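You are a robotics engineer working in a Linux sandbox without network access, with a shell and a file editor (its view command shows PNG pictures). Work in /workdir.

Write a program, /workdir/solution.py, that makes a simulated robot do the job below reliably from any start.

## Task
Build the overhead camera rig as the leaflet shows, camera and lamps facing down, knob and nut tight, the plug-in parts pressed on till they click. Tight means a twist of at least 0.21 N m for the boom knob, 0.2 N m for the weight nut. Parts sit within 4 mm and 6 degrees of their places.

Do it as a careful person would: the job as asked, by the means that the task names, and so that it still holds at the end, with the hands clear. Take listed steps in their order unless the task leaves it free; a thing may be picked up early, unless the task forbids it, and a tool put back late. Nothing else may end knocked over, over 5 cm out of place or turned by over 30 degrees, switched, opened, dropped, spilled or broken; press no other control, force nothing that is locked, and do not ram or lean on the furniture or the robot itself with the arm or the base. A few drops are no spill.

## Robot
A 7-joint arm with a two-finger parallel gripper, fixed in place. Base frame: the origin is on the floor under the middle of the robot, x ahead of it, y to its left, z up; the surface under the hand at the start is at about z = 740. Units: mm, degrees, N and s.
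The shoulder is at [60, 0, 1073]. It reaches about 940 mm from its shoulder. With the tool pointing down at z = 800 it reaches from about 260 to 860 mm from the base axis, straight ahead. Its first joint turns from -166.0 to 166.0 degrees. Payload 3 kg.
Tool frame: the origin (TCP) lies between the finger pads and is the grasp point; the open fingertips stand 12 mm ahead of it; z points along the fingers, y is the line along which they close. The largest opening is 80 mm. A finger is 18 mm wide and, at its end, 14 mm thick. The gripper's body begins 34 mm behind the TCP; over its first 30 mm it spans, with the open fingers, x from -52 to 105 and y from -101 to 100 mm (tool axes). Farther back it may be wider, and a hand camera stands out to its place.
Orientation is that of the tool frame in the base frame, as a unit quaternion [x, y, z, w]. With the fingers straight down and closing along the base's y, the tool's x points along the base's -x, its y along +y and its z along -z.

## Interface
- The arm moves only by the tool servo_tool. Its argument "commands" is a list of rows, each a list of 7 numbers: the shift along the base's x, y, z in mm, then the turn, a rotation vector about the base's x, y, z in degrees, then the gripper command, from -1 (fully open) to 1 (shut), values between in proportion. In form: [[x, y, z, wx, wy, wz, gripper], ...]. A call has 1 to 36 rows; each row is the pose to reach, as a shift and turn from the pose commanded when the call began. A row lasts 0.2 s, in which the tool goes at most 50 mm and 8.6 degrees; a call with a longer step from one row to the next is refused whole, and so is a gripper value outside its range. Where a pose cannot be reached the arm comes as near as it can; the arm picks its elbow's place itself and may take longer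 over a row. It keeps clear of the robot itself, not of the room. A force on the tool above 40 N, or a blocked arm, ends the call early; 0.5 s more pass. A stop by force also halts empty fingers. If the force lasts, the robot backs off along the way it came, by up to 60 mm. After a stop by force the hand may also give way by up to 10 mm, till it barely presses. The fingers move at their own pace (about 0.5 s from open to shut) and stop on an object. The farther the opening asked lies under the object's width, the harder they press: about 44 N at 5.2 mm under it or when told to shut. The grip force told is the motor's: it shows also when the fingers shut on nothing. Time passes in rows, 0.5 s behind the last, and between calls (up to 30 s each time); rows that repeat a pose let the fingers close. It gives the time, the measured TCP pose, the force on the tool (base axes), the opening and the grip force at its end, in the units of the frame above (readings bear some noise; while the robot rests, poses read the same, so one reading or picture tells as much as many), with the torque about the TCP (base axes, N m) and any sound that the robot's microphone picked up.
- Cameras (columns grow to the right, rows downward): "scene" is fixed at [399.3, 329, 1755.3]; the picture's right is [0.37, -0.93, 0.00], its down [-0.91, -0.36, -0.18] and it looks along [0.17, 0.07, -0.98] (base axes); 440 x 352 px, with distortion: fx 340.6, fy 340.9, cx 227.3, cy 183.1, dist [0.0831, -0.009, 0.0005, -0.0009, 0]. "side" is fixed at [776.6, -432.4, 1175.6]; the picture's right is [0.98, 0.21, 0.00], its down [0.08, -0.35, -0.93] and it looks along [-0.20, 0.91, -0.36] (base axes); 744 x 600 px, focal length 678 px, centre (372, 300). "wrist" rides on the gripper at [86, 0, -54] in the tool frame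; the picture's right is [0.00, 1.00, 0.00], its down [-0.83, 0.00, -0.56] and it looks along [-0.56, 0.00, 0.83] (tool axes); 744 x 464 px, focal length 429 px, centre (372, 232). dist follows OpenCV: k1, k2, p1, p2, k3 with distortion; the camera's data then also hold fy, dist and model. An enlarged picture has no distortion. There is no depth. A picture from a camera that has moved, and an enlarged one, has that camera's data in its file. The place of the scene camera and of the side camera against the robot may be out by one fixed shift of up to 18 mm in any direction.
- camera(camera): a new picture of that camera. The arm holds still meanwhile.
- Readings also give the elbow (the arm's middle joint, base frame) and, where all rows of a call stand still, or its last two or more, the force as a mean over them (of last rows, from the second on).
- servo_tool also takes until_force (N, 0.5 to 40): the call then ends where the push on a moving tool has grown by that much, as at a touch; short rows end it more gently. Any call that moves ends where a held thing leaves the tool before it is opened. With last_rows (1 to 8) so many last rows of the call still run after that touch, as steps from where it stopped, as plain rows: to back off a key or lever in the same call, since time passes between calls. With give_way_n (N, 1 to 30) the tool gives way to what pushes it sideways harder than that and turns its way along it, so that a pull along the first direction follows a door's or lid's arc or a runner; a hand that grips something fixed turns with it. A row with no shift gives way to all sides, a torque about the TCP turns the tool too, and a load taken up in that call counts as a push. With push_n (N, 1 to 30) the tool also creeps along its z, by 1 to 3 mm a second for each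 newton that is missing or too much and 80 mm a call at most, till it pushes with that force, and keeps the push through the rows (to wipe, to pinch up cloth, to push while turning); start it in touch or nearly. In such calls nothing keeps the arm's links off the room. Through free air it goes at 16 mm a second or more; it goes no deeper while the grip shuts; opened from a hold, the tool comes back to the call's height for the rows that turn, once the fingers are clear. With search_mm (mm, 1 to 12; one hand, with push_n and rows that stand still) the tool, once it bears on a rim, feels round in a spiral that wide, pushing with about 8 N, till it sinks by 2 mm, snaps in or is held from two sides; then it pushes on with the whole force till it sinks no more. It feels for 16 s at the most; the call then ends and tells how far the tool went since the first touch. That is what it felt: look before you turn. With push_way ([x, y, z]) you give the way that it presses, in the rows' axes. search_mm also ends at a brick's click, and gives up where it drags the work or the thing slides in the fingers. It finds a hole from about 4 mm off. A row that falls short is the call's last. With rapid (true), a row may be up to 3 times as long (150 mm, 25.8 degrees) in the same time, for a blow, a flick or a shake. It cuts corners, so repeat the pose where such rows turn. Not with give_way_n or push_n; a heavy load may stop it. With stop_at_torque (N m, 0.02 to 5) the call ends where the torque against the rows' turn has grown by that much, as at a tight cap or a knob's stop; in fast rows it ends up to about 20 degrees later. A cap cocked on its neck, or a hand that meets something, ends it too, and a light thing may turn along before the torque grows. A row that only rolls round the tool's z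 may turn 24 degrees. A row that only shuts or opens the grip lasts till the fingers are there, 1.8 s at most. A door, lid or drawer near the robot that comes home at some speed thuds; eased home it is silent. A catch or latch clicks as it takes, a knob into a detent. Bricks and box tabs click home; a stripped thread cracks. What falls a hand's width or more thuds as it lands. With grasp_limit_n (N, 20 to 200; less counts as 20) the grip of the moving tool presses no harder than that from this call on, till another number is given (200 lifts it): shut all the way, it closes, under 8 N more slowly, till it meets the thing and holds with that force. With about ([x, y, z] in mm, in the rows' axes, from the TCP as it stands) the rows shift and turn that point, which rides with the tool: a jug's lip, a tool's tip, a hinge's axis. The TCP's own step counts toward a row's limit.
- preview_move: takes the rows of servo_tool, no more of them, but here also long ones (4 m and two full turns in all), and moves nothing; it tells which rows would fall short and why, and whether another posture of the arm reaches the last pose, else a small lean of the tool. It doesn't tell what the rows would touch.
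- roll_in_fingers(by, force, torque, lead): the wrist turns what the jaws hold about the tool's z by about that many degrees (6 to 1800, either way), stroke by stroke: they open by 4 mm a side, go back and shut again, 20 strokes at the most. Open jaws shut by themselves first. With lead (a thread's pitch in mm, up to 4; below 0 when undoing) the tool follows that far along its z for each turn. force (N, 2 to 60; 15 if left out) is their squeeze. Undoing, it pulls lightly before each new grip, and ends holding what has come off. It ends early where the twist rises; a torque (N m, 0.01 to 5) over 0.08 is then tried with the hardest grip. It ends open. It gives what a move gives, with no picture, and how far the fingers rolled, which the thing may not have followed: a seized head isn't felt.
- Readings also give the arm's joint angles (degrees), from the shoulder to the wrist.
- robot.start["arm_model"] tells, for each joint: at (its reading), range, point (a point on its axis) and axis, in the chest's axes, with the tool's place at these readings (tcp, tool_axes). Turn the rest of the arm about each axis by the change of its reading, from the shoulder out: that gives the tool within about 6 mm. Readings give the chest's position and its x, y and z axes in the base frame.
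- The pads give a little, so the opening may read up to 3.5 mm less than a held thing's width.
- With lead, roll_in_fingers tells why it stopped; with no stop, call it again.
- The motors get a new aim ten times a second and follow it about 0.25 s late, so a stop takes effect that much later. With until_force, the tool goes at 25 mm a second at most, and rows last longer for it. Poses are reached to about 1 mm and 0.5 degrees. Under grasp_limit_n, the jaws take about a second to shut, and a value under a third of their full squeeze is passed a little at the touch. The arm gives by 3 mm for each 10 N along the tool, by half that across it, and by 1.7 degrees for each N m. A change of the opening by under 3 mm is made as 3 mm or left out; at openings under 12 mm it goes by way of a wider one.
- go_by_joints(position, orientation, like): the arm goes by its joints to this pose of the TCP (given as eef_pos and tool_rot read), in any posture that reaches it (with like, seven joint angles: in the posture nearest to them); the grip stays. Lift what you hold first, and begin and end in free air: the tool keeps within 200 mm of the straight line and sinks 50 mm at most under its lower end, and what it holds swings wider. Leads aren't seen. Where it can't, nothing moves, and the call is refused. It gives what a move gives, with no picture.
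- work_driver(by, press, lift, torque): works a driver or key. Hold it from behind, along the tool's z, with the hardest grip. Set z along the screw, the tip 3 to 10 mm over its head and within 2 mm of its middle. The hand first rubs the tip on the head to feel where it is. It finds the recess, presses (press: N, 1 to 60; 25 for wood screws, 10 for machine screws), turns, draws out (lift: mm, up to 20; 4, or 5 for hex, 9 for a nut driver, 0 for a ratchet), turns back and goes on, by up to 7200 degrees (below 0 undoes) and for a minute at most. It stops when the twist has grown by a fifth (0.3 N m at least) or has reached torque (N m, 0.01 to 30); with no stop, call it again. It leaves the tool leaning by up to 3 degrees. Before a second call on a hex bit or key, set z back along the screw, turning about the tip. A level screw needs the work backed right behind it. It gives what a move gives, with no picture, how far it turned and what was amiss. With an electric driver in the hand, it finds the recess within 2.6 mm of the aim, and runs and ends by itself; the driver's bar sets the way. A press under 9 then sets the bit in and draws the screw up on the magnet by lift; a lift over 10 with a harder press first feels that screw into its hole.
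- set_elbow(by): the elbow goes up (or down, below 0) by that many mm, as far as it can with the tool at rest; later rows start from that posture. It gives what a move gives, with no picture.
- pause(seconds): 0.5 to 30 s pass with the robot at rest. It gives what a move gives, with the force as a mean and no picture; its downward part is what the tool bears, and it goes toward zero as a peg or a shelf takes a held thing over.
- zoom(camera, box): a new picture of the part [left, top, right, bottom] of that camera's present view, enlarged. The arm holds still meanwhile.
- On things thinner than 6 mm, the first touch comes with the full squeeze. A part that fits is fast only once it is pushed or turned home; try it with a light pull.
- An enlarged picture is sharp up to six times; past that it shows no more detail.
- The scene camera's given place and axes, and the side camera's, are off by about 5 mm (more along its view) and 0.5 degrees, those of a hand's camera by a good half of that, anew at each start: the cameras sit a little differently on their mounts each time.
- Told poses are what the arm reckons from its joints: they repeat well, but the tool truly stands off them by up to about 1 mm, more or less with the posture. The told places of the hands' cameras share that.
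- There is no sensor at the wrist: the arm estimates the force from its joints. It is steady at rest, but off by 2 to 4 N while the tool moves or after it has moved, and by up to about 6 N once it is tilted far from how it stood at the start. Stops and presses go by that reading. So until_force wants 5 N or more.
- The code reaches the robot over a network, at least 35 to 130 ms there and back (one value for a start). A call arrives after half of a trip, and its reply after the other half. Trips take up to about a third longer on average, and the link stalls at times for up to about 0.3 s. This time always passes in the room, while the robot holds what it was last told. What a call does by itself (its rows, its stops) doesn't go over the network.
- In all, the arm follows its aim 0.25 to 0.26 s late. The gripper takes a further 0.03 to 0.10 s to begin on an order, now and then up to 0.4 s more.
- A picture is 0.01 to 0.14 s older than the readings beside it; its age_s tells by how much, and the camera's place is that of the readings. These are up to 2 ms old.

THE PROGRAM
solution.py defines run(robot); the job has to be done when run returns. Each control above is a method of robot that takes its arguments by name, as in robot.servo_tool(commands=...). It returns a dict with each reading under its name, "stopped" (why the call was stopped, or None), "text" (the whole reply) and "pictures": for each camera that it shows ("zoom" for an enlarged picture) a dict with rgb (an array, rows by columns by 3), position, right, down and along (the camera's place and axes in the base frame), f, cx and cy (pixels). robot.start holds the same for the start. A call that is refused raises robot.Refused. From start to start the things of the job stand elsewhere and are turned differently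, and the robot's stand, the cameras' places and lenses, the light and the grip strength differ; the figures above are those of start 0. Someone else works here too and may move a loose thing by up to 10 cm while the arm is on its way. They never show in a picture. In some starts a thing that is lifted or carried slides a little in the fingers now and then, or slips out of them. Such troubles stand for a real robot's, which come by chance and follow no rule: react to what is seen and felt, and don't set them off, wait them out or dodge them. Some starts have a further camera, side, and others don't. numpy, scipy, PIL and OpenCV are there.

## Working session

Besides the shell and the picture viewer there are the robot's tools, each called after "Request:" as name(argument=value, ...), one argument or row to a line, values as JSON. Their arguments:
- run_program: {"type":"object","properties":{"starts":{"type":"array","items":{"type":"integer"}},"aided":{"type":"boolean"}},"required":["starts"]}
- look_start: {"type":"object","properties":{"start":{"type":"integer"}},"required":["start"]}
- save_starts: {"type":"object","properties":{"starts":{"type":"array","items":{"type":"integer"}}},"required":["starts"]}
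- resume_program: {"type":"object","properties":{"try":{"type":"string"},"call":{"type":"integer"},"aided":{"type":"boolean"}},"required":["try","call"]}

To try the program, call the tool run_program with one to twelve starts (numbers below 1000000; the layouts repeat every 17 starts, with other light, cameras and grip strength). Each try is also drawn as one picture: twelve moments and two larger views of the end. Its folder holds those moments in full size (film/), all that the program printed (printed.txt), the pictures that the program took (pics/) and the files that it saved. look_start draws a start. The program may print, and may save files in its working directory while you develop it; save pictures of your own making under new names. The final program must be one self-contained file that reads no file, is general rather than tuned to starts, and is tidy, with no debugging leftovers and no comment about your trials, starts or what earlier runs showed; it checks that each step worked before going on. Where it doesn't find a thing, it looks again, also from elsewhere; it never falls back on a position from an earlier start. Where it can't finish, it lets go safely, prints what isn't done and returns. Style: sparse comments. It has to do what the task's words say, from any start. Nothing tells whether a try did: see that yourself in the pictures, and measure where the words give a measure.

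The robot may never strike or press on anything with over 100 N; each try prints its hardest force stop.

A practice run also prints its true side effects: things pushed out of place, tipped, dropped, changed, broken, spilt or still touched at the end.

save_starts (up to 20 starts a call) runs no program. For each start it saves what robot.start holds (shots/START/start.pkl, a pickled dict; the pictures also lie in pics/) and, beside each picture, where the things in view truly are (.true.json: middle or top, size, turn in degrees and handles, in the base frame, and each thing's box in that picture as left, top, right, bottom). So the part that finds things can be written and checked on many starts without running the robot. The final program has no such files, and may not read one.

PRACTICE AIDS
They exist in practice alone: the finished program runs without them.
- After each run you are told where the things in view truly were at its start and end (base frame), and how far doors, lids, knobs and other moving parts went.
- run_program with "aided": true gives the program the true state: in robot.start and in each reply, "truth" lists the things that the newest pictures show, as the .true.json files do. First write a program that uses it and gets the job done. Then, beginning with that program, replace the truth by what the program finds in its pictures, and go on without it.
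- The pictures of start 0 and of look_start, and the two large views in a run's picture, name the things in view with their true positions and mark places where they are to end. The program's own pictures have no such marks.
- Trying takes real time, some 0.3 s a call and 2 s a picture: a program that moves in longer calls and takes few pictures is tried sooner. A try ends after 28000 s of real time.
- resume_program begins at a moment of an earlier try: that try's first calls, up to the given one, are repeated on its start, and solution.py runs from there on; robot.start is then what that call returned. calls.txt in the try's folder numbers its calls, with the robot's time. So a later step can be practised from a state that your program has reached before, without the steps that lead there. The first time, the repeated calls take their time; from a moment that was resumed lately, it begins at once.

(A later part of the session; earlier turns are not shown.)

View /tmp/all_scene.png

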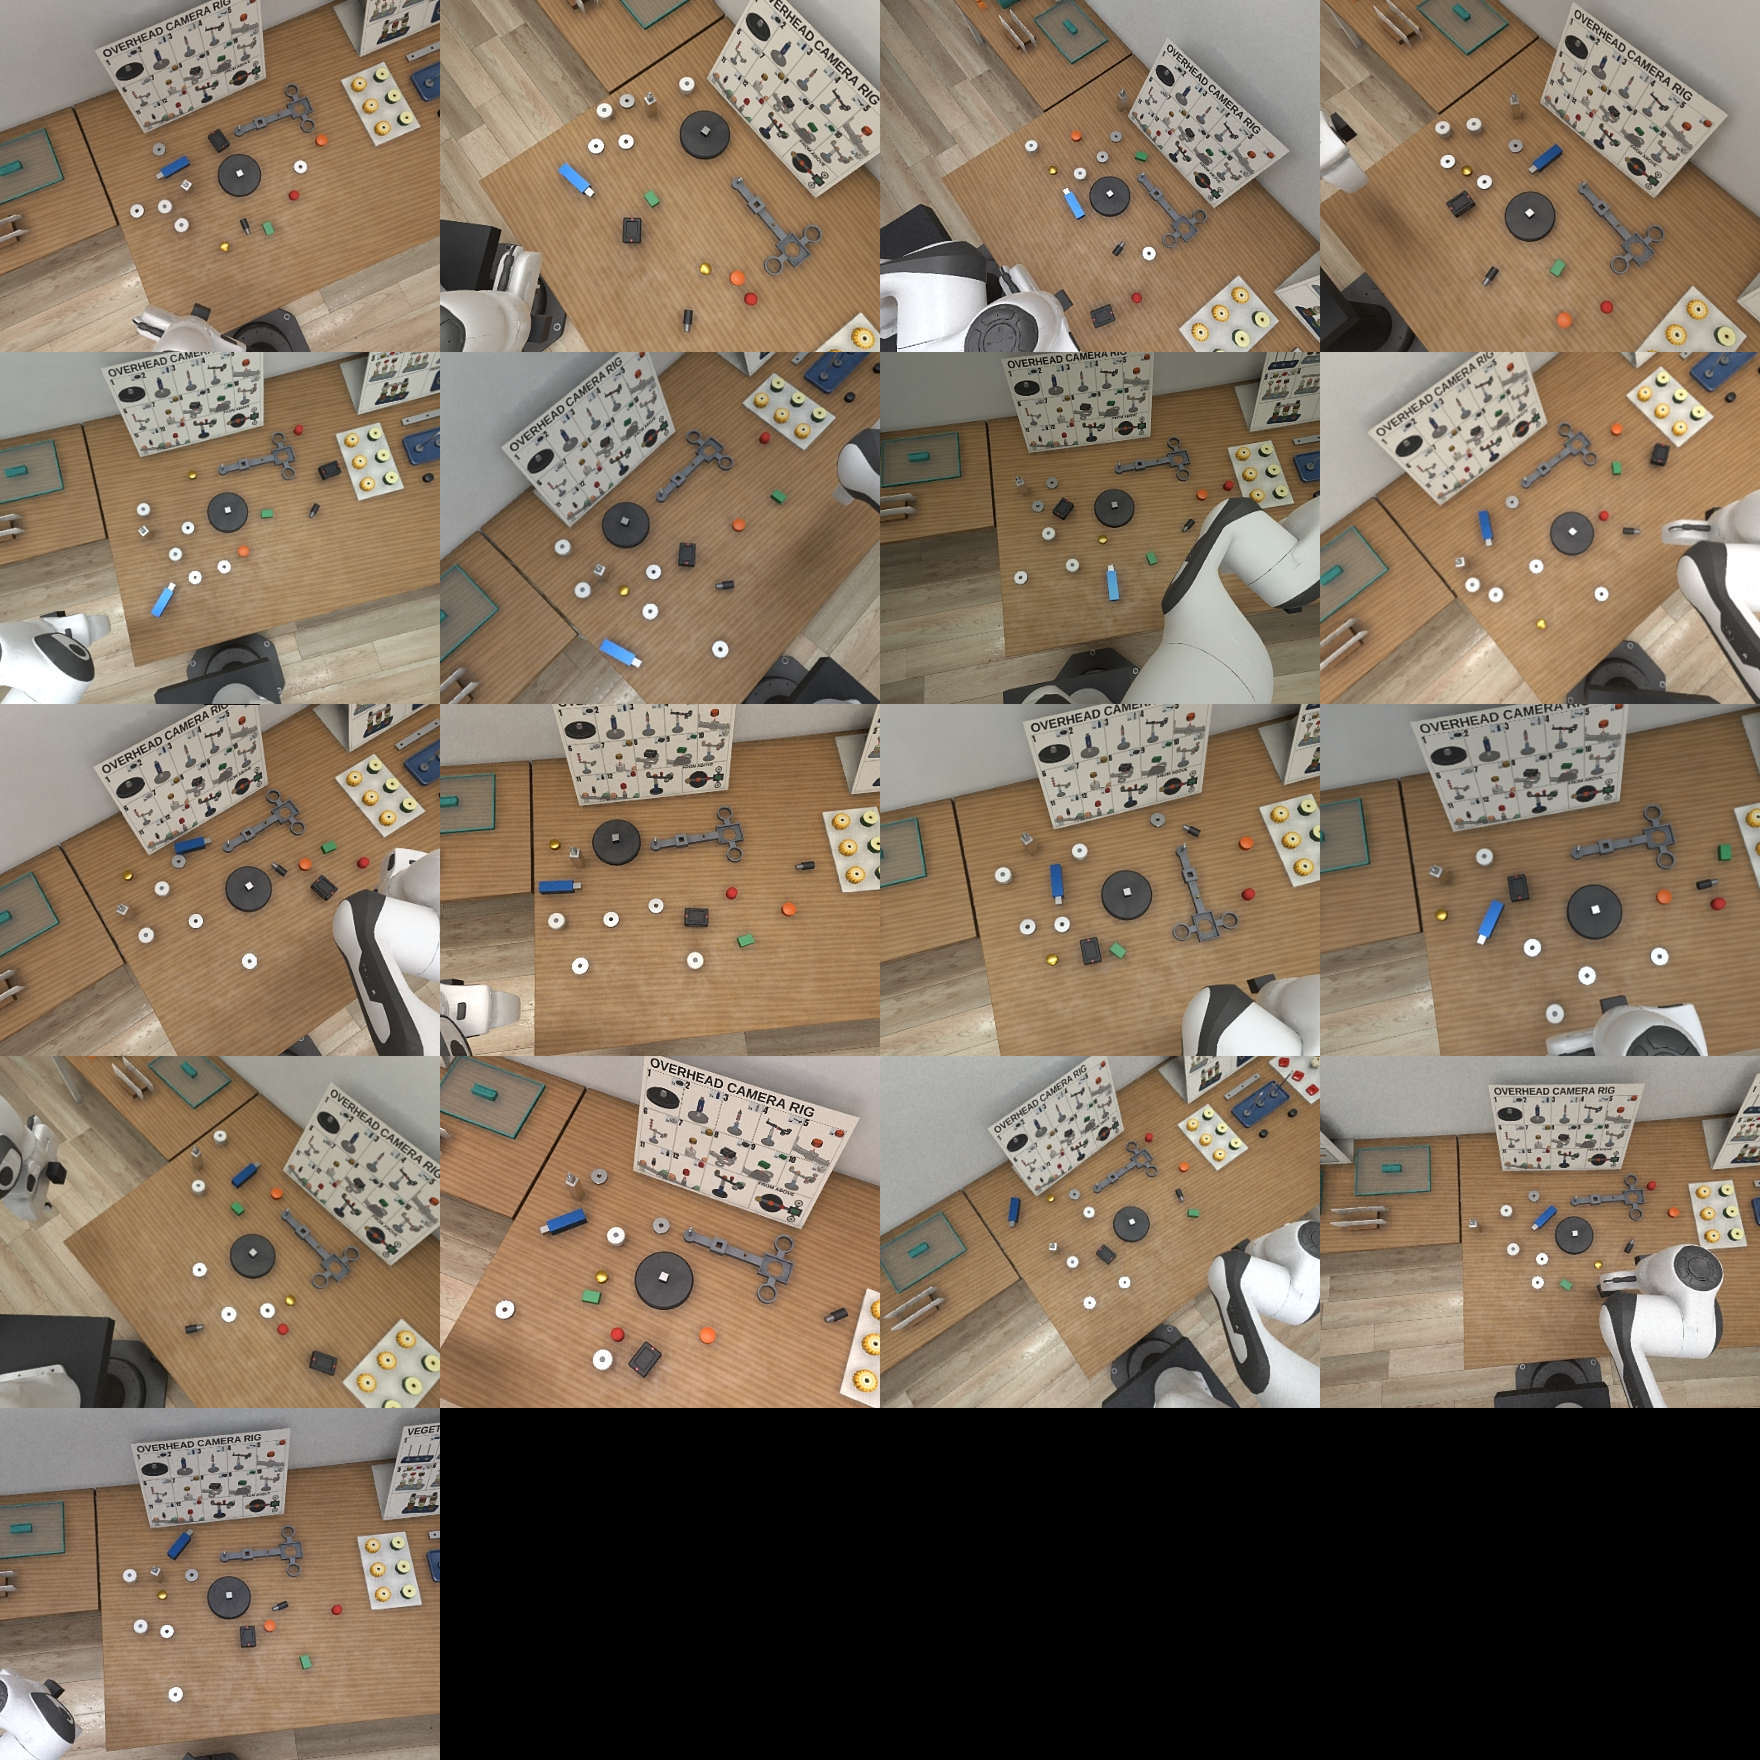

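View /tmp/all_side.png

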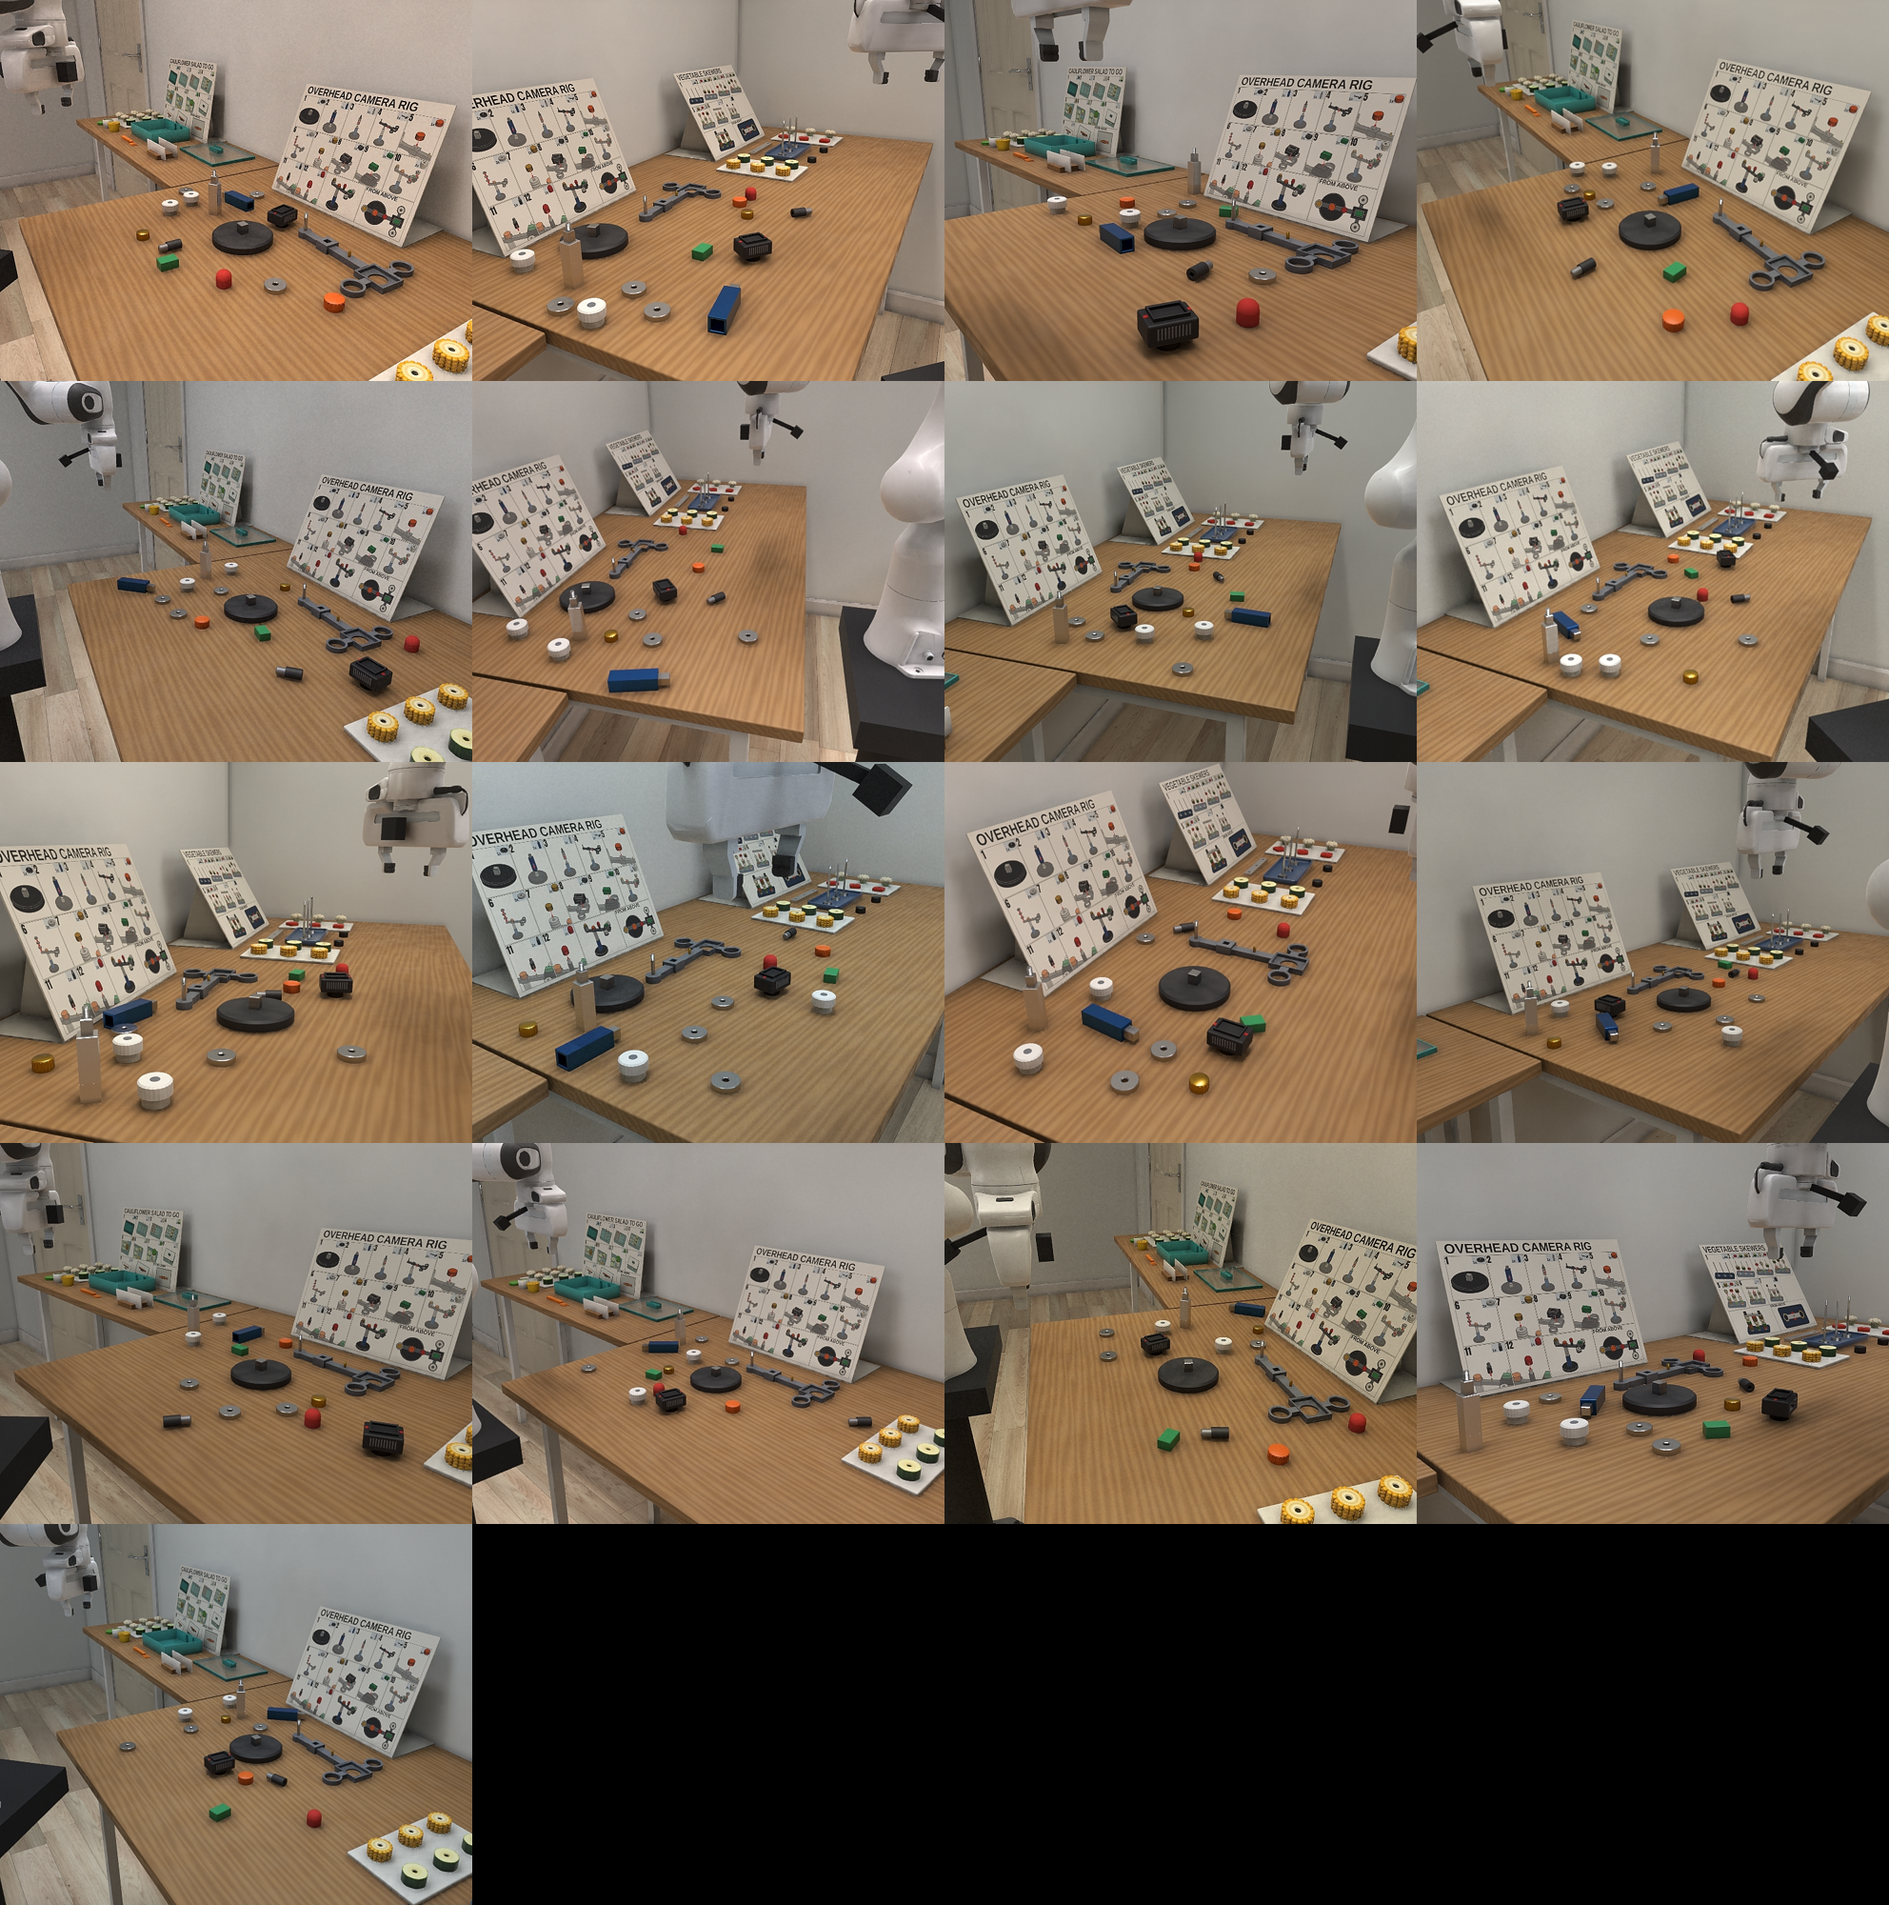

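```bash
cd /workdir; cat > solution.py <<'E'
import numpy as np
from PIL import Image
def run(robot):
    print({k:v for k,v in robot.start.items() if k not in('pictures','arm_model')})
    print([a for a in dir(robot) if not a.startswith('__')])
    i=0
    for box in ([450,125,730,400],[460,140,600,250],[580,150,720,260],[450,190,590,300],[560,215,700,325],[430,240,570,350],[530,280,670,390]):
        r=robot.zoom(camera='side',box=box)
        p=r['pictures']['zoom']
        print({a:b for a,b in p.items() if a!='rgb'},p['rgb'].shape, r['text'], list(r))
        Image.fromarray(p['rgb']).save(f'z{i}.png'); i+=1
E
```

```text
(no output)
```

Request:
run_program(
  starts=[0],
  aided=true,
)

```text
start 0: the program ran to its end; ended at 2 s after 7 calls; force stops 0; side effects: none; picture: runs/002_start0/film.png
truly, at the start (base frame, mm): rig base middle [610.0, 363.0, 761.0], turned -45.0 degrees; boom arm middle [815.0, 332.0, 768.0], turned -47.0 degrees; counterweight middle [401.0, 604.0, 745.0], turned -43.0 degrees; counterweight middle [596.0, 619.0, 745.0], turned -94.0 degrees; counterweight middle [702.0, 201.0, 745.0], turned -93.0 degrees; small camera middle [683.0, 458.0, 761.0], turned 56.0 degrees; puck lamp middle [410.0, 464.0, 755.0], turned -26.0 degrees; puck lamp middle [442.0, 530.0, 755.0], turned -100.0 degrees; thick pole middle [555.0, 556.0, 753.0], turned 142.0 degrees; thin pole middle [516.0, 488.0, 796.0], turned -12.0 degrees; boom knob middle [803.0, 169.0, 749.0], turned 68.0 degrees; weight nut middle [399.0, 327.0, 748.0], turned -81.0 degrees; camera battery middle [493.0, 228.0, 749.0], turned -137.0 degrees; plug-in microphone middle [474.0, 290.0, 750.0], turned -137.0 degrees; foam windshield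 middle [612.0, 190.0, 755.0], turned -76.0 degrees
truly, at the end (base frame, mm): rig base middle [610.0, 363.0, 761.0], turned -45.0 degrees; boom arm middle [815.0, 332.0, 768.0], turned -47.0 degrees; counterweight middle [401.0, 604.0, 745.0], turned -43.0 degrees; counterweight middle [596.0, 619.0, 745.0], turned -94.0 degrees; counterweight middle [702.0, 201.0, 745.0], turned -93.0 degrees; small camera middle [683.0, 458.0, 761.0], turned 56.0 degrees; puck lamp middle [410.0, 464.0, 755.0], turned -26.0 degrees; puck lamp middle [442.0, 530.0, 755.0], turned -100.0 degrees; thick pole middle [555.0, 556.0, 753.0], turned 142.0 degrees; thin pole middle [516.0, 488.0, 796.0], turned -12.0 degrees; boom knob middle [803.0, 169.0, 749.0], turned 68.0 degrees; weight nut middle [399.0, 327.0, 748.0], turned -81.0 degrees; camera battery middle [493.0, 228.0, 749.0], turned -137.0 degrees; plug-in microphone middle [474.0, 290.0, 750.0], turned -137.0 degrees; foam windshield middle [612.0, 190.0, 755.0], turned -76.0 degrees
 1479.7, 'cx': -67.6, 'cy': 381.8, 'age_s': 0.043} (600, 744, 3) 2.18 times; it has an f, cx and cy of its own ['stopped', 'text', '2.18 times; it has an f, cx and cy of its own', 'truth', 'pictures']
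{'position': array([ 776.6, -432.4, 1175.6]), 'right': array([0.9768, 0.2143, 0.    ]), 'down': array([ 0.0773, -0.3522, -0.9327]), 'along': array([-0.1999,  0.9111, -0.3606]), 'f': 3604.1, 'cx': -467.7, 'cy': 858.0, 'age_s': 0.057} (600, 744, 3) 5.31 times; it has an f, cx and cy of its own ['stopped', 'text', '5.31 times; it has an f, cx and cy of its own', 'truth', 'pictures']
{'position': array([ 776.6, -432.4, 1175.6]), 'right': array([0.9768, 0.2143, 0.    ]), 'down': array([ 0.0773, -0.3522, -0.9327]), 'along': array([-0.1999,  0.9111, -0.3606]), 'f': 3604.1, 'cx': -1105.4, 'cy': 804.9, 'age_s': 0.054} (600, 744, 3) 5.31 times; it has an f, cx and cy of its own ['stopped', 'text', '5.31 times; it has an f, cx and cy of its own', 'truth', 'pictures']
{'position': array([ 776.6, -432.4, 1175.6]), 'right': array([0.9768, 0.2143, 0.    ]), 'down': array([ 0.0773, -0.3522, -0.9327]), 'along': array([-0.1999,  0.9111, -0.3606]), 'f': 3604.1, 'cx': -414.5, 'cy': 592.3, 'age_s': 0.098} (600, 744, 3) 5.31 times; it has an f, cx and cy of its own ['stopped', 'text', '5.31 times; it has an f, cx and cy of its own', 'truth', 'pictures']
{'position': array([ 776.6, -432.4, 1175.6]), 'right': array([0.9768, 0.2143, 0.    ]), 'down': array([ 0.0773, -0.3522, -0.9327]), 'along': array([-0.1999,  0.9111, -0.3606]), 'f': 3604.1, 'cx': -999.1, 'cy': 459.4, 'age_s': 0.065} (600, 744, 3) 5.31 times; it has an f, cx and cy of its own ['stopped', 'text', '5.31 times; it has an f, cx and cy of its own', 'truth', 'pictures']
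{'position': array([ 776.6, -432.4, 1175.6]), 'right': array([0.9768, 0.2143, 0.    ]), 'down': array([ 0.0773, -0.3522, -0.9327]), 'along': array([-0.1999,  0.9111, -0.3606]), 'f': 3604.1, 'cx': -308.2, 'cy': 326.6, 'age_s': 0.099} (600, 744, 3) 5.31 times; it has an f, cx and cy of its own ['stopped', 'text', '5.31 times; it has an f, cx and cy of its own', 'truth', 'pictures']
{'position': array([ 776.6, -432.4, 1175.6]), 'right': array([0.9768, 0.2143, 0.    ]), 'down': array([ 0.0773, -0.3522, -0.9327]), 'along': array([-0.1999,  0.9111, -0.3606]), 'f': 3604.1, 'cx': -839.7, 'cy': 114.0, 'age_s': 0.056} (600, 744, 3) 5.31 times; it has an f, cx and cy of its own ['stopped', 'text', '5.31 times; it has an f, cx and cy of its own', 'truth', 'pictures']
```

```bash
cd /workdir; ls runs/002_start0 runs/002_start0/*/ | head -60; head -c 1200 runs/002_start0/printed.txt; cat runs/002_start0/calls.txt
cat > mont.py <<'E'
import sys
from PIL import Image, ImageDraw
def mont(files,out,n=3,w=600,label=True):
    ims=[Image.open(f).convert('RGB') for f in files]
    h=max(int(i.height*w/i.width) for i in ims)
    W=Image.new('RGB',(w*min(n,len(ims)),h*((len(ims)+n-1)//n)))
    for k,i in enumerate(ims):
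        j=i.resize((w,int(i.height*w/i.width)),Image.LANCZOS)
        if label: ImageDraw.Draw(j).text((3,3),'/'.join(files[k].split('/')[-3:]),fill=(255,255,0))
        W.paste(j,(k%n*w,k//n*h))
    W.save(out)
if __name__=='__main__':
    mont(sys.argv[4:],sys.argv[1],int(sys.argv[2]),int(sys.argv[3]))
E
python3 mont.py /tmp/m.png 2 744 runs/002_start0/z[1-6].png
```

```text
runs/002_start0:
calls.txt
film
film.png
pics
printed.txt
solution.py
z0.png
z1.png
z2.png
z3.png
z4.png
z5.png
z6.png

runs/002_start0/film/:
00_0s.png
01_0s.png
02_0s.png
03_0s.png
04_0s.png
05_0s.png
06_2s.png
07_2s.png
08_2s.png
09_2s.png
10_2s.png
11_2s.png

runs/002_start0/pics/:
000_scene.json
000_scene.png
000_side.json
000_side.png
000_wrist.json
000_wrist.png
001_zoom.json
001_zoom.png
002_zoom.json
002_zoom.png
003_zoom.json
003_zoom.png
004_zoom.json
004_zoom.png
005_zoom.json
005_zoom.png
006_zoom.json
006_zoom.png
007_zoom.json
007_zoom.png
{'stopped': None, 'text': 'time: 0.0\neef_pos: [230.3, 323.6, 1024.2]\ntool_rot: [-0.001, 1.0, 0.001, 0.0]\ncontact_force: [0.0, 0.0, 0.0]\nft_torque: [0.0, 0.0, 0.0]\nopening: 79.9\nfinger_force: 0.0\njoint angles: [61.2, -29.2, 1.0, 155.0, 0.6, 54.1, 61.7]\nelbow: [18.9, -71.1, 1388.8]\nchest position: [0.1, -0.0, 1073.1]\nchest axes: [[1.0, 0.0, 0.0], [0.0, 1.0, 0.0], [0.0, 0.0, 1.0]]', 'time': 0.0, 'eef_pos': [230.3, 323.6, 1024.2], 'tool_rot': [-0.001, 1.0, 0.001, 0.0], 'contact_force': [0.0, 0.0, 0.0], 'ft_torque': [0.0, 0.0, 0.0], 'opening': 79.9, 'finger_force': 0.0, 'joint angles': [61.2, -29.2, 1.0, 155.0, 0.6, 54.1, 61.7], 'elbow': [18.9, -71.1, 1388.8], 'chest position': [0.1, -0.0, 1073.1], 'chest axes': [[1.0, 0.0, 0.0], [0.0, 1.0, 0.0], [0.0, 0.0, 1.0]], 'truth': [{'name': 'rig base', 'centre': [610.0, 363.0, 761.0], 'size': [130.0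, 130.0, 42.0], 'yaw': -45.0, 'tilt': 0, 'foot_top_z': [740.0, 782.0]}, {'name': 'boom arm', 'centre': [815.0, 332.0, 768.0], 'size': [254.0, 167.0, 56.0], 'yaw': -47.0, 'tilt': 0, 'foot_top_z': [740.0, 796.0]}, {'name': 'counterweight', 'centre': [401.0, 604.0, 745.0], 'size': [40.0, 38.0, 10.0], 'yaw': -43.0, 'tilt': 0, 'foot_top_z': [7401 0.1 s zoom
2 0.4 s zoom
3 0.7 s zoom
4 1.0 s zoom
5 1.3 s zoom
6 1.6 s zoom
7 1.9 s zoom
```

View /tmp/m.png

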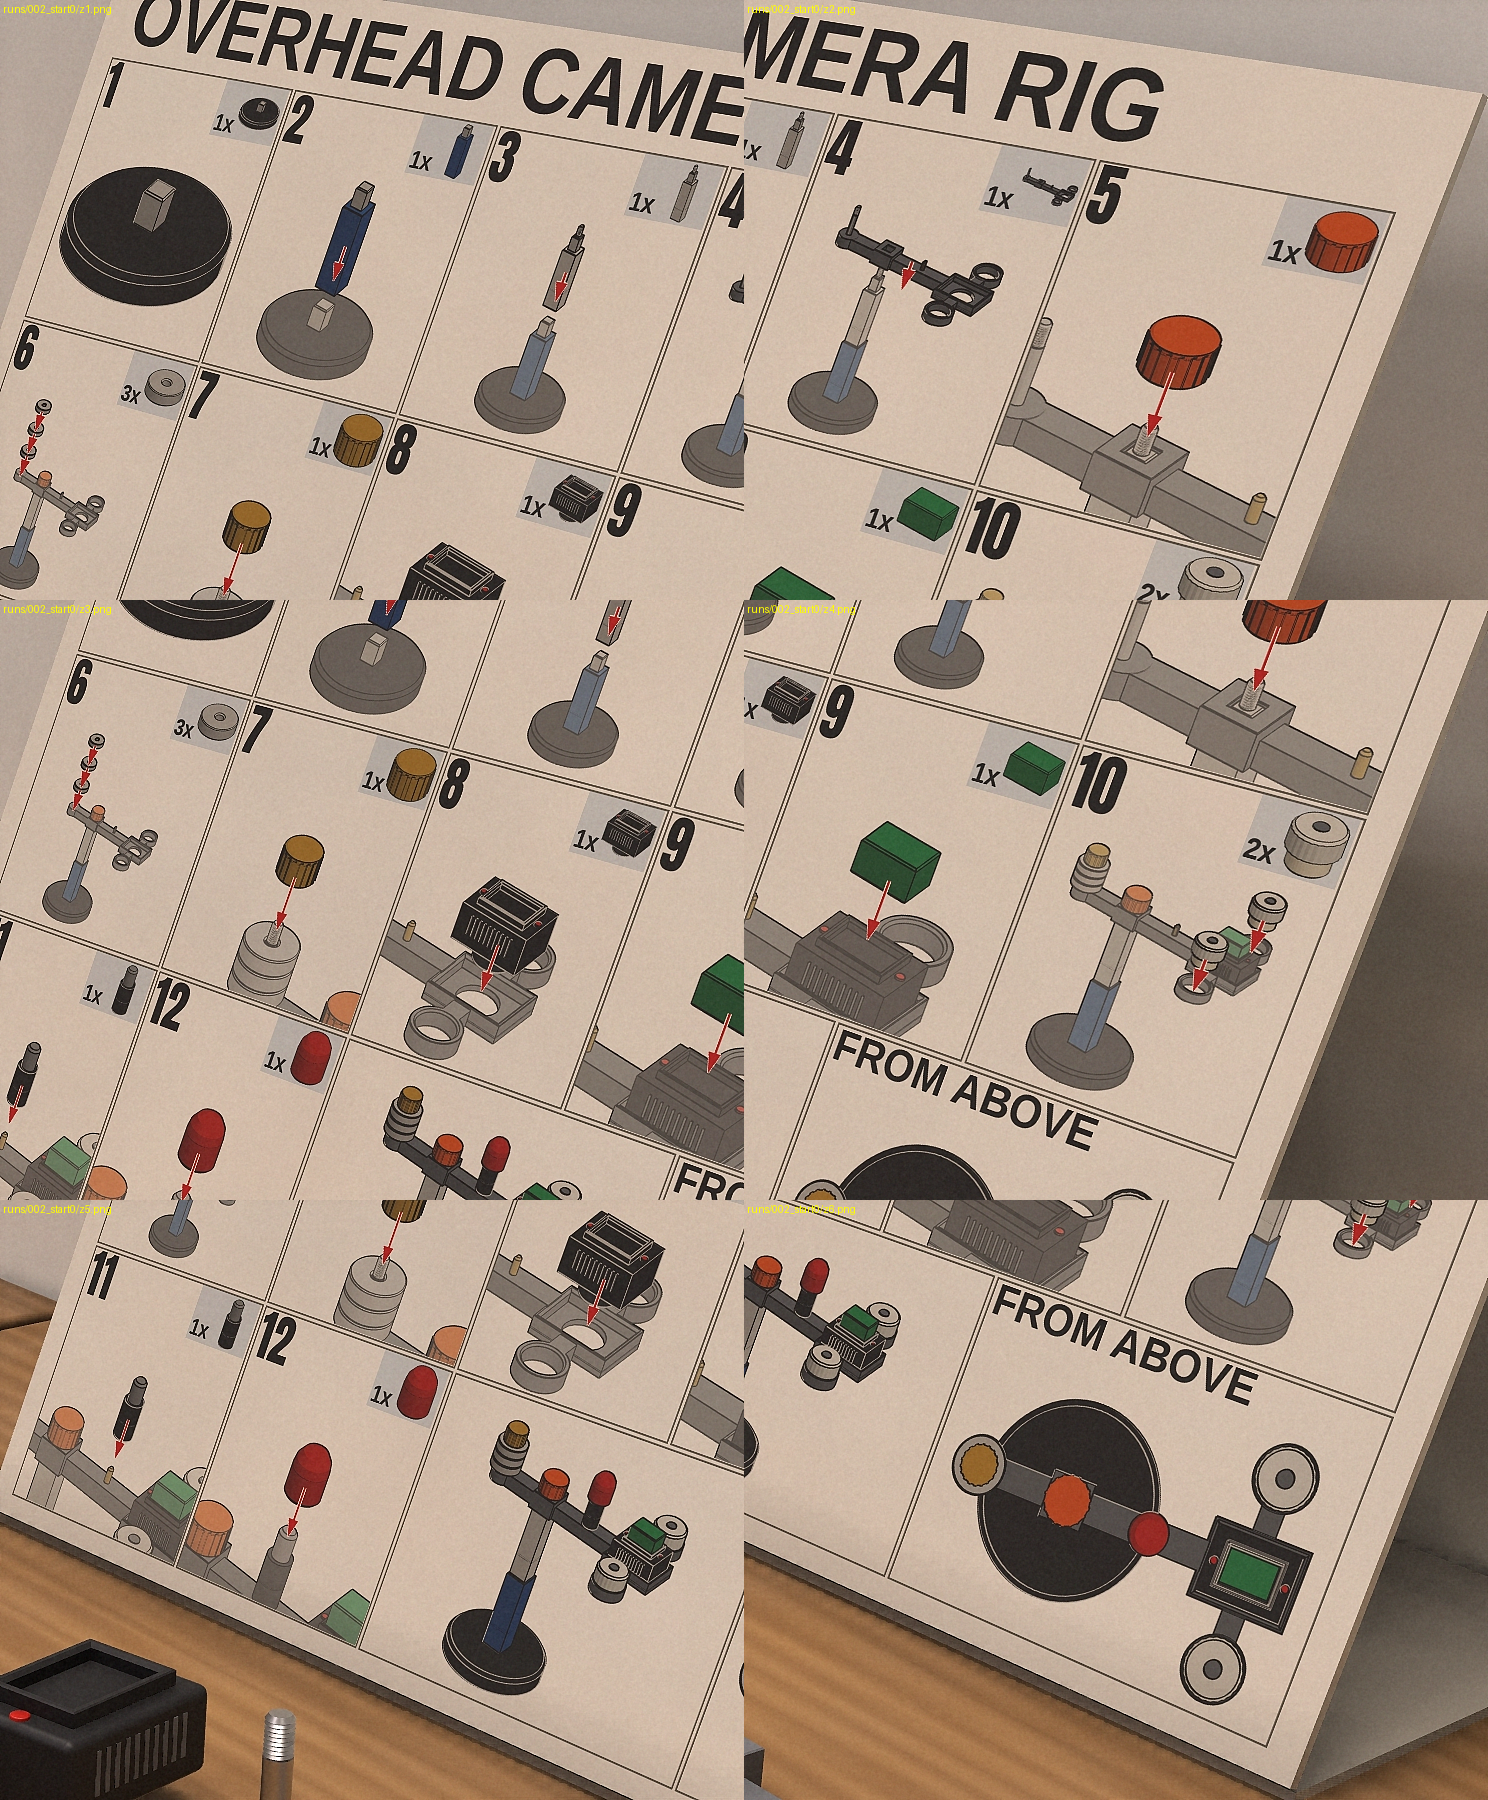

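```bash
cd /workdir; mkdir -p dev; python3 -c "
import pickle,numpy as np
for s in range(17):
    d=pickle.load(open(f'shots/{s}/start.pkl','rb'))
    p=d['pictures']
    from scipy.spatial.transform import Rotation as R
    T=R.from_quat(d['tool_rot']).as_matrix()
    w=p['wrist']
    print(s,d['arm_model']['point'][0],d['chest position'],d['joint angles'],np.round(T.T@(w['position']-d['eef_pos']),1),np.round(T.T@w['along'],3),w['f'],w['rgb'].shape,w.get('dist'),p['scene']['f'],p['scene']['position'])
"
cat > dev/x0.py <<'E'
import numpy as np, time, pickle
from scipy.spatial.transform import Rotation as Rot
from PIL import Image
def rz(a): return Rot.from_euler('z',a,degrees=True).as_matrix()
def ry(a): return Rot.from_euler('y',a,degrees=True).as_matrix()
def rx(a): return Rot.from_euler('x',a,degrees=True).as_matrix()
DOWN=np.diag([-1.,1,-1])
def short(r): return {k:v for k,v in r.items() if k not in('pictures','truth','text','chest position','chest axes','arm_model')}
class Arm:
    def __init__(s,robot):
        s.robot=robot; s.r=robot.start; s.sync(); s.g=-1.; s.n=0
    def sync(s):
        s.p=np.array(s.r['eef_pos'],float); s.R=Rot.from_quat(s.r['tool_rot']).as_matrix()
    def move(s,p=None,R=None,step=45,turn=8,hold=0,**kw):
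        p=s.p if p is None else np.array(p,float); R=s.R if R is None else R
        while True:
            d=p-s.p; w=Rot.from_matrix(R@s.R.T).as_rotvec(degrees=True)
            n=max(1,int(np.ceil(max(np.linalg.norm(d)/step,np.linalg.norm(w)/turn))))
            m=min(n,36-hold)
            rows=[[*(d*k/n),*(w*k/n),s.g] for k in range(1,m+1)]
            if m==n: rows+= [rows[-1]]*hold
            s.r=s.robot.servo_tool(commands=[[float(v) for v in r] for r in rows],**kw)
            if s.r['stopped']:
                print('STOP',s.r['text'].replace('\n','; ')); s.sync(); return s.r
            s.p=s.p+d*m/n; s.R=Rot.from_rotvec(w*m/n,degrees=True).as_matrix()@s.R
            if m==n: return s.r
    def grip(s,mm,**kw):
        s.g=float(np.clip(1-mm/40,-1,1))
        s.r=s.robot.servo_tool(commands=[[0,0,0,0,0,0,s.g]]*2,**kw); return s.r
def project(pic,X):
    d=np.asarray(X,float)-pic['position']; z=d@pic['along']
    return np.stack([pic['cx']+pic['f']*(d@pic['right'])/z,pic['cy']+pic['f']*(d@pic['down'])/z],-1)
def save(name,pic,arm):
    pic=dict(pic); pic['eef']=arm.r['eef_pos']; pic['quat']=arm.r['tool_rot']; pic['opening']=arm.r['opening']; pic['q']=arm.r['joint angles']
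    Image.fromarray(pic.pop('rgb')).save(name+'.png'); pickle.dump(pic,open(name+'.pkl','wb'))
E
cat > dev/e1.py <<'E'
def run(robot):
    a=Arm(robot)
    t=time.time()
    r=a.move([500,100,1000],DOWN@rz(0)); print(short(r),list(r['pictures']),r['text'],time.time()-t)
    side=robot.start['pictures']['side']
    k=0
    yaw=np.degrees(np.arctan2(side['along'][1],side['along'][0]))
    P=side['position']+side['along']*550; P[2]=1000
    for y,g in ((yaw-90,80),(yaw-90,20),(yaw,80),(yaw,20),(yaw-180,80)):
        r=a.move(P,rz(y)@DOWN); a.grip(g); print(short(a.r))
        c=project(side,P+[0,0,70])
        z=robot.zoom(camera='side',box=[c[0]-186,c[1]-150,c[0]+186,c[1]+150])['pictures']['zoom']
        save(f'hand{k}',z,a)
        w=robot.camera(camera='wrist')['pictures']['wrist']; save(f'wr{k}',w,a)
        k+=1
    print(robot.preview_move(commands=[[500,0,0,0,0,0,-1],[0,0,0,0,0,170,-1],[0,0,0,0,80,0,-1]]))
E
cat dev/x0.py dev/e1.py > solution.py
```

```text
0 [60.0, 0.0, 0.0] [0.1, -0.0, 1073.1] [61.2, -29.2, 1.0, 155.0, 0.6, 54.1, 61.7] [ 86.8   0.3 -54.3] [-0.562 -0.001  0.827] 428.7 (464, 744, 3) None 340.6 [ 399.3  329.  1755.3]
1 [60.0, 0.0, 0.0] [-0.1, -0.0, 1072.9] [11.6, -39.1, -3.1, 154.2, -2.3, 64.8, 10.0] [ 86.   -0.7 -54.1] [-0.562 -0.001  0.827] 428.7 (464, 744, 3) None 411.1 [ 592.8  110.4 1754.2]
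2 [60.0, 0.0, 0.0] [0.1, -0.2, 1072.9] [4.3, -31.9, -46.8, 142.4, -25.4, 63.2, -25.7] [ 86.5   1.  -54.3] [-0.562  0.     0.827] 428.7 (464, 744, 3) None 310.2 [ 472.2 -323.  1709.4]
3 [60.0, 0.0, 0.0] [-0.1, -0.0, 1073.0] [0.7, -35.7, 0.1, 156.2, 0.0, 59.5, 0.7] [ 86.2   0.8 -54.3] [-0.564  0.     0.826] 428.7 (464, 744, 3) None 377.5 [ 469.9 -469.6 1712.3]
4 [60.0, 0.0, 0.0] [-0.0, 0.1, 1073.0] [41.6, -13.5, 0.9, 144.2, 0.3, 49.4, 42.3] [ 86.3  -0.9 -53.9] [-0.562 -0.001  0.827] 428.7 (464, 744, 3) None 338.4 [ 363.1  -55.8 1817. ]
5 [60.0, 0.0, 0.0] [0.1, 0.1, 1073.0] [-45.3, -4.4, -2.1, 130.0, -0.2, 54.3, -47.3] [ 87.1   0.  -54. ] [-0.563  0.     0.827] 428.7 (464, 744, 3) None 394.1 [ 422.4  161.5 1768.1]
6 [60.0, 0.0, 0.0] [-0.1, -0.1, 1073.1] [-54.6, -6.2, -2.4, 127.5, -0.3, 58.6, -56.9] [ 85.    0.7 -54.3] [-0.563 -0.002  0.827] 428.7 (464, 744, 3) None 341.1 [ 225.3  -88.  1773.1]
7 [60.0, 0.0, 0.0] [0.1, -0.0, 1073.0] [2.5, -8.0, 0.4, 136.6, 0.1, 51.4, 2.8] [ 87.4   0.3 -54.2] [-0.563  0.     0.826] 428.7 (464, 744, 3) None 332.9 [ 392.7  344.4 1727.3]
8 [60.0, 0.0, 0.0] [0.1, -0.1, 1072.9] [-93.6, 5.9, 0.4, 124.2, 0.0, 49.9, -93.2] [ 85.8   1.  -54. ] [-0.563 -0.     0.827] 428.7 (464, 744, 3) None 346.8 [ 295.9 -347.4 1694.8]
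9 [60.0, 0.0, 0.0] [0.0, 0.1, 1073.1] [29.9, -18.7, 0.4, 140.7, 0.1, 58.0, 30.1] [ 85.2   0.6 -54.2] [-0.562 -0.001  0.827] 428.7 (464, 744, 3) None 407.4 [ 392.4 -103.3 1774.2]
10 [60.0, 0.0, 0.0] [0.1, 0.2, 1073.0] [-50.3, -10.7, -2.7, 143.9, -0.7, 46.8, -52.4] [ 84.9  -0.6 -54.3] [-0.562  0.     0.827] 428.7 (464, 744, 3) None 385.6 [ 398.3 -107.2 1715.5]
11 [60.0, 0.0, 0.0] [-0.0, 0.1, 1073.0] [-21.8, -35.4, -1.5, 152.2, -1.0, 63.2, -22.9] [ 85.7  -0.8 -54.2] [-0.562 -0.001  0.827] 428.7 (464, 744, 3) None 420.8 [ 468.5  -66.9 1748.2]
12 [60.0, 0.0, 0.0] [-0.1, 0.1, 1073.0] [67.6, -12.1, 19.9, 140.5, 5.2, 51.0, 83.8] [ 87.   -0.2 -54.2] [-0.561  0.     0.828] 428.7 (464, 744, 3) None 373.3 [ 493.7   62.9 1772.4]
13 [60.0, 0.0, 0.0] [-0.2, -0.0, 1072.8] [25.4, -35.0, -3.3, 151.9, -2.1, 63.1, 23.5] [ 87.1  -0.5 -54.2] [-0.563  0.     0.826] 428.7 (464, 744, 3) None 473.2 [ 378.6 -339.2 1778.5]
14 [60.0, 0.0, 0.0] [0.0, 0.2, 1072.9] [-55.0, -23.8, -0.4, 154.4, -0.2, 49.4, -55.2] [ 87.2   0.  -54. ] [-0.563 -0.     0.826] 428.7 (464, 744, 3) None 297.2 [ 384.6   32.6 1769. ]
15 [60.0, 0.0, 0.0] [-0.1, -0.0, 1073.0] [30.0, -23.7, -54.2, 143.2, -23.9, 53.7, -7.1] [ 86.8   1.1 -54. ] [-0.563  0.001  0.826] 428.7 (464, 744, 3) None 297.0 [ 423.3   47.  1744.3]
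16 [60.0, 0.0, 0.0] [-0.0, 0.2, 1073.0] [68.6, -7.3, 18.9, 129.6, 2.8, 57.4, 85.8] [ 86.3   0.6 -54.1] [-0.563  0.     0.826] 428.7 (464, 744, 3) None 478.0 [ 277.6  174.4 2126.7]
```

Request:
run_program(
  starts=[0],
)

```text
start 0: the program ran to its end; ended at 23 s after 22 calls; force stops 0; side effects: none; picture: runs/003_start0/film.png
truly, at the start (base frame, mm): rig base middle [610.0, 363.0, 761.0], turned -45.0 degrees; boom arm middle [815.0, 332.0, 768.0], turned -47.0 degrees; counterweight middle [401.0, 604.0, 745.0], turned -43.0 degrees; counterweight middle [596.0, 619.0, 745.0], turned -94.0 degrees; counterweight middle [702.0, 201.0, 745.0], turned -93.0 degrees; small camera middle [683.0, 458.0, 761.0], turned 56.0 degrees; puck lamp middle [410.0, 464.0, 755.0], turned -26.0 degrees; puck lamp middle [442.0, 530.0, 755.0], turned -100.0 degrees; thick pole middle [555.0, 556.0, 753.0], turned 142.0 degrees; thin pole middle [516.0, 488.0, 796.0], turned -12.0 degrees; boom knob middle [803.0, 169.0, 749.0], turned 68.0 degrees; weight nut middle [399.0, 327.0, 748.0], turned -81.0 degrees; camera battery middle [493.0, 228.0, 749.0], turned -137.0 degrees; plug-in microphone middle [474.0, 290.0, 750.0], turned -137.0 degrees; foam windshield middle [612.0, 190.0, 755.0], turned -76.0 degrees
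truly, at the end (base frame, mm): rig base middle [610.0, 363.0, 761.0], turned -45.0 degrees; boom arm middle [815.0, 332.0, 768.0], turned -47.0 degrees; counterweight middle [401.0, 604.0, 745.0], turned -43.0 degrees; counterweight middle [596.0, 619.0, 745.0], turned -94.0 degrees; counterweight middle [702.0, 201.0, 745.0], turned -93.0 degrees; small camera middle [683.0, 458.0, 761.0], turned 56.0 degrees; puck lamp middle [410.0, 464.0, 755.0], turned -26.0 degrees; puck lamp middle [442.0, 530.0, 755.0], turned -100.0 degrees; thick pole middle [555.0, 556.0, 753.0], turned 142.0 degrees; thin pole middle [516.0, 488.0, 796.0], turned -12.0 degrees; boom knob middle [803.0, 169.0, 749.0], turned 68.0 degrees; weight nut middle [399.0, 327.0, 748.0], turned -81.0 degrees; camera battery middle [493.0, 228.0, 749.0], turned -137.0 degrees; plug-in microphone middle [474.0, 290.0, 750.0], turned -137.0 degrees; foam windshield middle [612.0, 190.0, 755.0], turned -76.0 degrees; corn cob round middle [900.0, 13.0, 759.0], turned -45.0 degrees
-260.0]
chest position: [0.2, -0.0, 1073.1]
chest axes: [[1.0, -0.0001, 0.0], [0.0001, 1.0, 0.0], [0.0, 0.0, 1.0]] 1.0331060886383057
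{'stopped': None, 'time': 4.7, 'eef_pos': [666.7, 68.6, 999.6], 'tool_rot': [-0.105, 0.994, 0.0, -0.001], 'contact_force': [-0.8, 0.4, 1.6], 'mean force': [-0.84, 0.37, 1.64], 'ft_torque': [-0.03, 0.04, 0.04], 'opening': 79.9, 'finger_force': 0.0, 'joint angles': [36.1, 17.2, -31.9, 109.7, 10.9, 56.2, -12.9], 'elbow': [214.9, 59.1, 1354.0], "joints allow a turn about the tool's z of": [160.0, -200.0]}
{'stopped': None, 'time': 7.5, 'eef_pos': [666.7, 68.5, 999.6], 'tool_rot': [-0.105, 0.994, 0.0, -0.001], 'contact_force': [-0.8, 0.3, 1.6], 'mean force': [-0.77, 0.4, 1.59], 'ft_torque': [-0.02, 0.05, 0.04], 'opening': 19.7, 'finger_force': 0.1, 'joint angles': [36.1, 17.2, -31.9, 109.7, 10.9, 56.2, -12.9], 'elbow': [214.9, 59.1, 1354.0], "joints allow a turn about the tool's z of": [160.0, -200.0]}
{'stopped': None, 'time': 12.4, 'eef_pos': [666.9, 69.0, 999.9], 'tool_rot': [0.779, -0.627, -0.001, 0.001], 'contact_force': [0.2, -0.7, 0.4], 'mean force': [0.21, -0.61, 0.25], 'ft_torque': [0.01, 0.05, -0.07], 'opening': 79.9, 'finger_force': 0.0, 'joint angles': [26.0, 15.7, -20.9, 109.8, 6.7, 55.7, -100.4], 'elbow': [217.0, 44.0, 1356.0], "joints allow a turn about the tool's z of": [250.0, -110.0]}
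{'stopped': None, 'time': 15.2, 'eef_pos': [666.9, 69.0, 999.9], 'tool_rot': [0.779, -0.627, -0.001, 0.001], 'contact_force': [0.2, -0.6, 0.3], 'mean force': [0.18, -0.6, 0.28], 'ft_torque': [0.02, 0.05, -0.07], 'opening': 20.1, 'finger_force': 0.0, 'joint angles': [26.0, 15.7, -20.9, 109.8, 6.7, 55.7, -100.4], 'elbow': [217.0, 44.0, 1356.0], "joints allow a turn about the tool's z of": [250.0, -110.0]}
{'stopped': None, 'time': 22.3, 'eef_pos': [666.5, 68.8, 1000.3], 'tool_rot': [0.627, 0.779, 0.0, 0.0], 'contact_force': [-0.4, 0.9, 1.1], 'mean force': [-0.36, 0.9, 1.06], 'ft_torque': [-0.03, -0.08, -0.11], 'opening': 79.9, 'finger_force': 0.1, 'joint angles': [49.6, 20.7, -47.0, 109.6, 17.9, 57.3, 72.3], 'elbow': [212.0, 86.1, 1348.9], "joints allow a turn about the tool's z of": [70.0, -290.0]}
{'stopped': None, 'text': 'would fall short: row 1, 2, 3 (row 1: the arm is stretched; short by 315.0 mm and 0.0 degrees; no clear posture reaches the last pose from here)', 'would fall short': 'row 1, 2, 3 (row 1: the arm is stretched; short by 315.0 mm and 0.0 degrees; no clear posture reaches the last pose from here)', 'pictures': {}}
```

```bash
cd /workdir; head -c 1300 runs/003_start0/printed.txt; python3 mont.py /tmp/m.png 3 600 runs/003_start0/hand[0234].png runs/003_start0/wr[01].png
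```

```text
{'stopped': None, 'time': 2.3, 'eef_pos': [499.7, 99.3, 999.7], 'tool_rot': [-0.001, 1.0, 0.001, -0.001], 'contact_force': [-0.4, 0.2, 0.1], 'ft_torque': [0.01, 0.03, -0.03], 'opening': 79.9, 'finger_force': 0.0, 'joint angles': [42.6, -12.7, -29.8, 142.3, -8.1, 49.0, 18.8], 'elbow': [87.9, -30.0, 1397.0], "joints allow a turn about the tool's z of": [100.0, -260.0]} [] time: 2.3
eef_pos: [499.7, 99.3, 999.7]
tool_rot: [-0.001, 1.0, 0.001, -0.001]
contact_force: [-0.4, 0.2, 0.1]
ft_torque: [0.01, 0.03, -0.03]
opening: 79.9
finger_force: 0.0
joint angles: [42.6, -12.7, -29.8, 142.3, -8.1, 49.0, 18.8]
elbow: [87.9, -30.0, 1397.0]
joints allow a turn about the tool's z of: [100.0, -260.0]
chest position: [0.2, -0.0, 1073.1]
chest axes: [[1.0, -0.0001, 0.0], [0.0001, 1.0, 0.0], [0.0, 0.0, 1.0]] 1.0331060886383057
{'stopped': None, 'time': 4.7, 'eef_pos': [666.7, 68.6, 999.6], 'tool_rot': [-0.105, 0.994, 0.0, -0.001], 'contact_force': [-0.8, 0.4, 1.6], 'mean force': [-0.84, 0.37, 1.64], 'ft_torque': [-0.03, 0.04, 0.04], 'opening': 79.9, 'finger_force': 0.0, 'joint angles': [36.1, 17.2, -31.9, 109.7, 10.9, 56.2, -12.9], 'elbow': [214.9, 59.1, 1354.0], "joints allow a turn about the tool's z of": [160.0, -200.0]}
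{'stopped': None, 'time': 7.5, 'eef_pos': [666.7, 68.5, 999.6], 'tool_rot'
```

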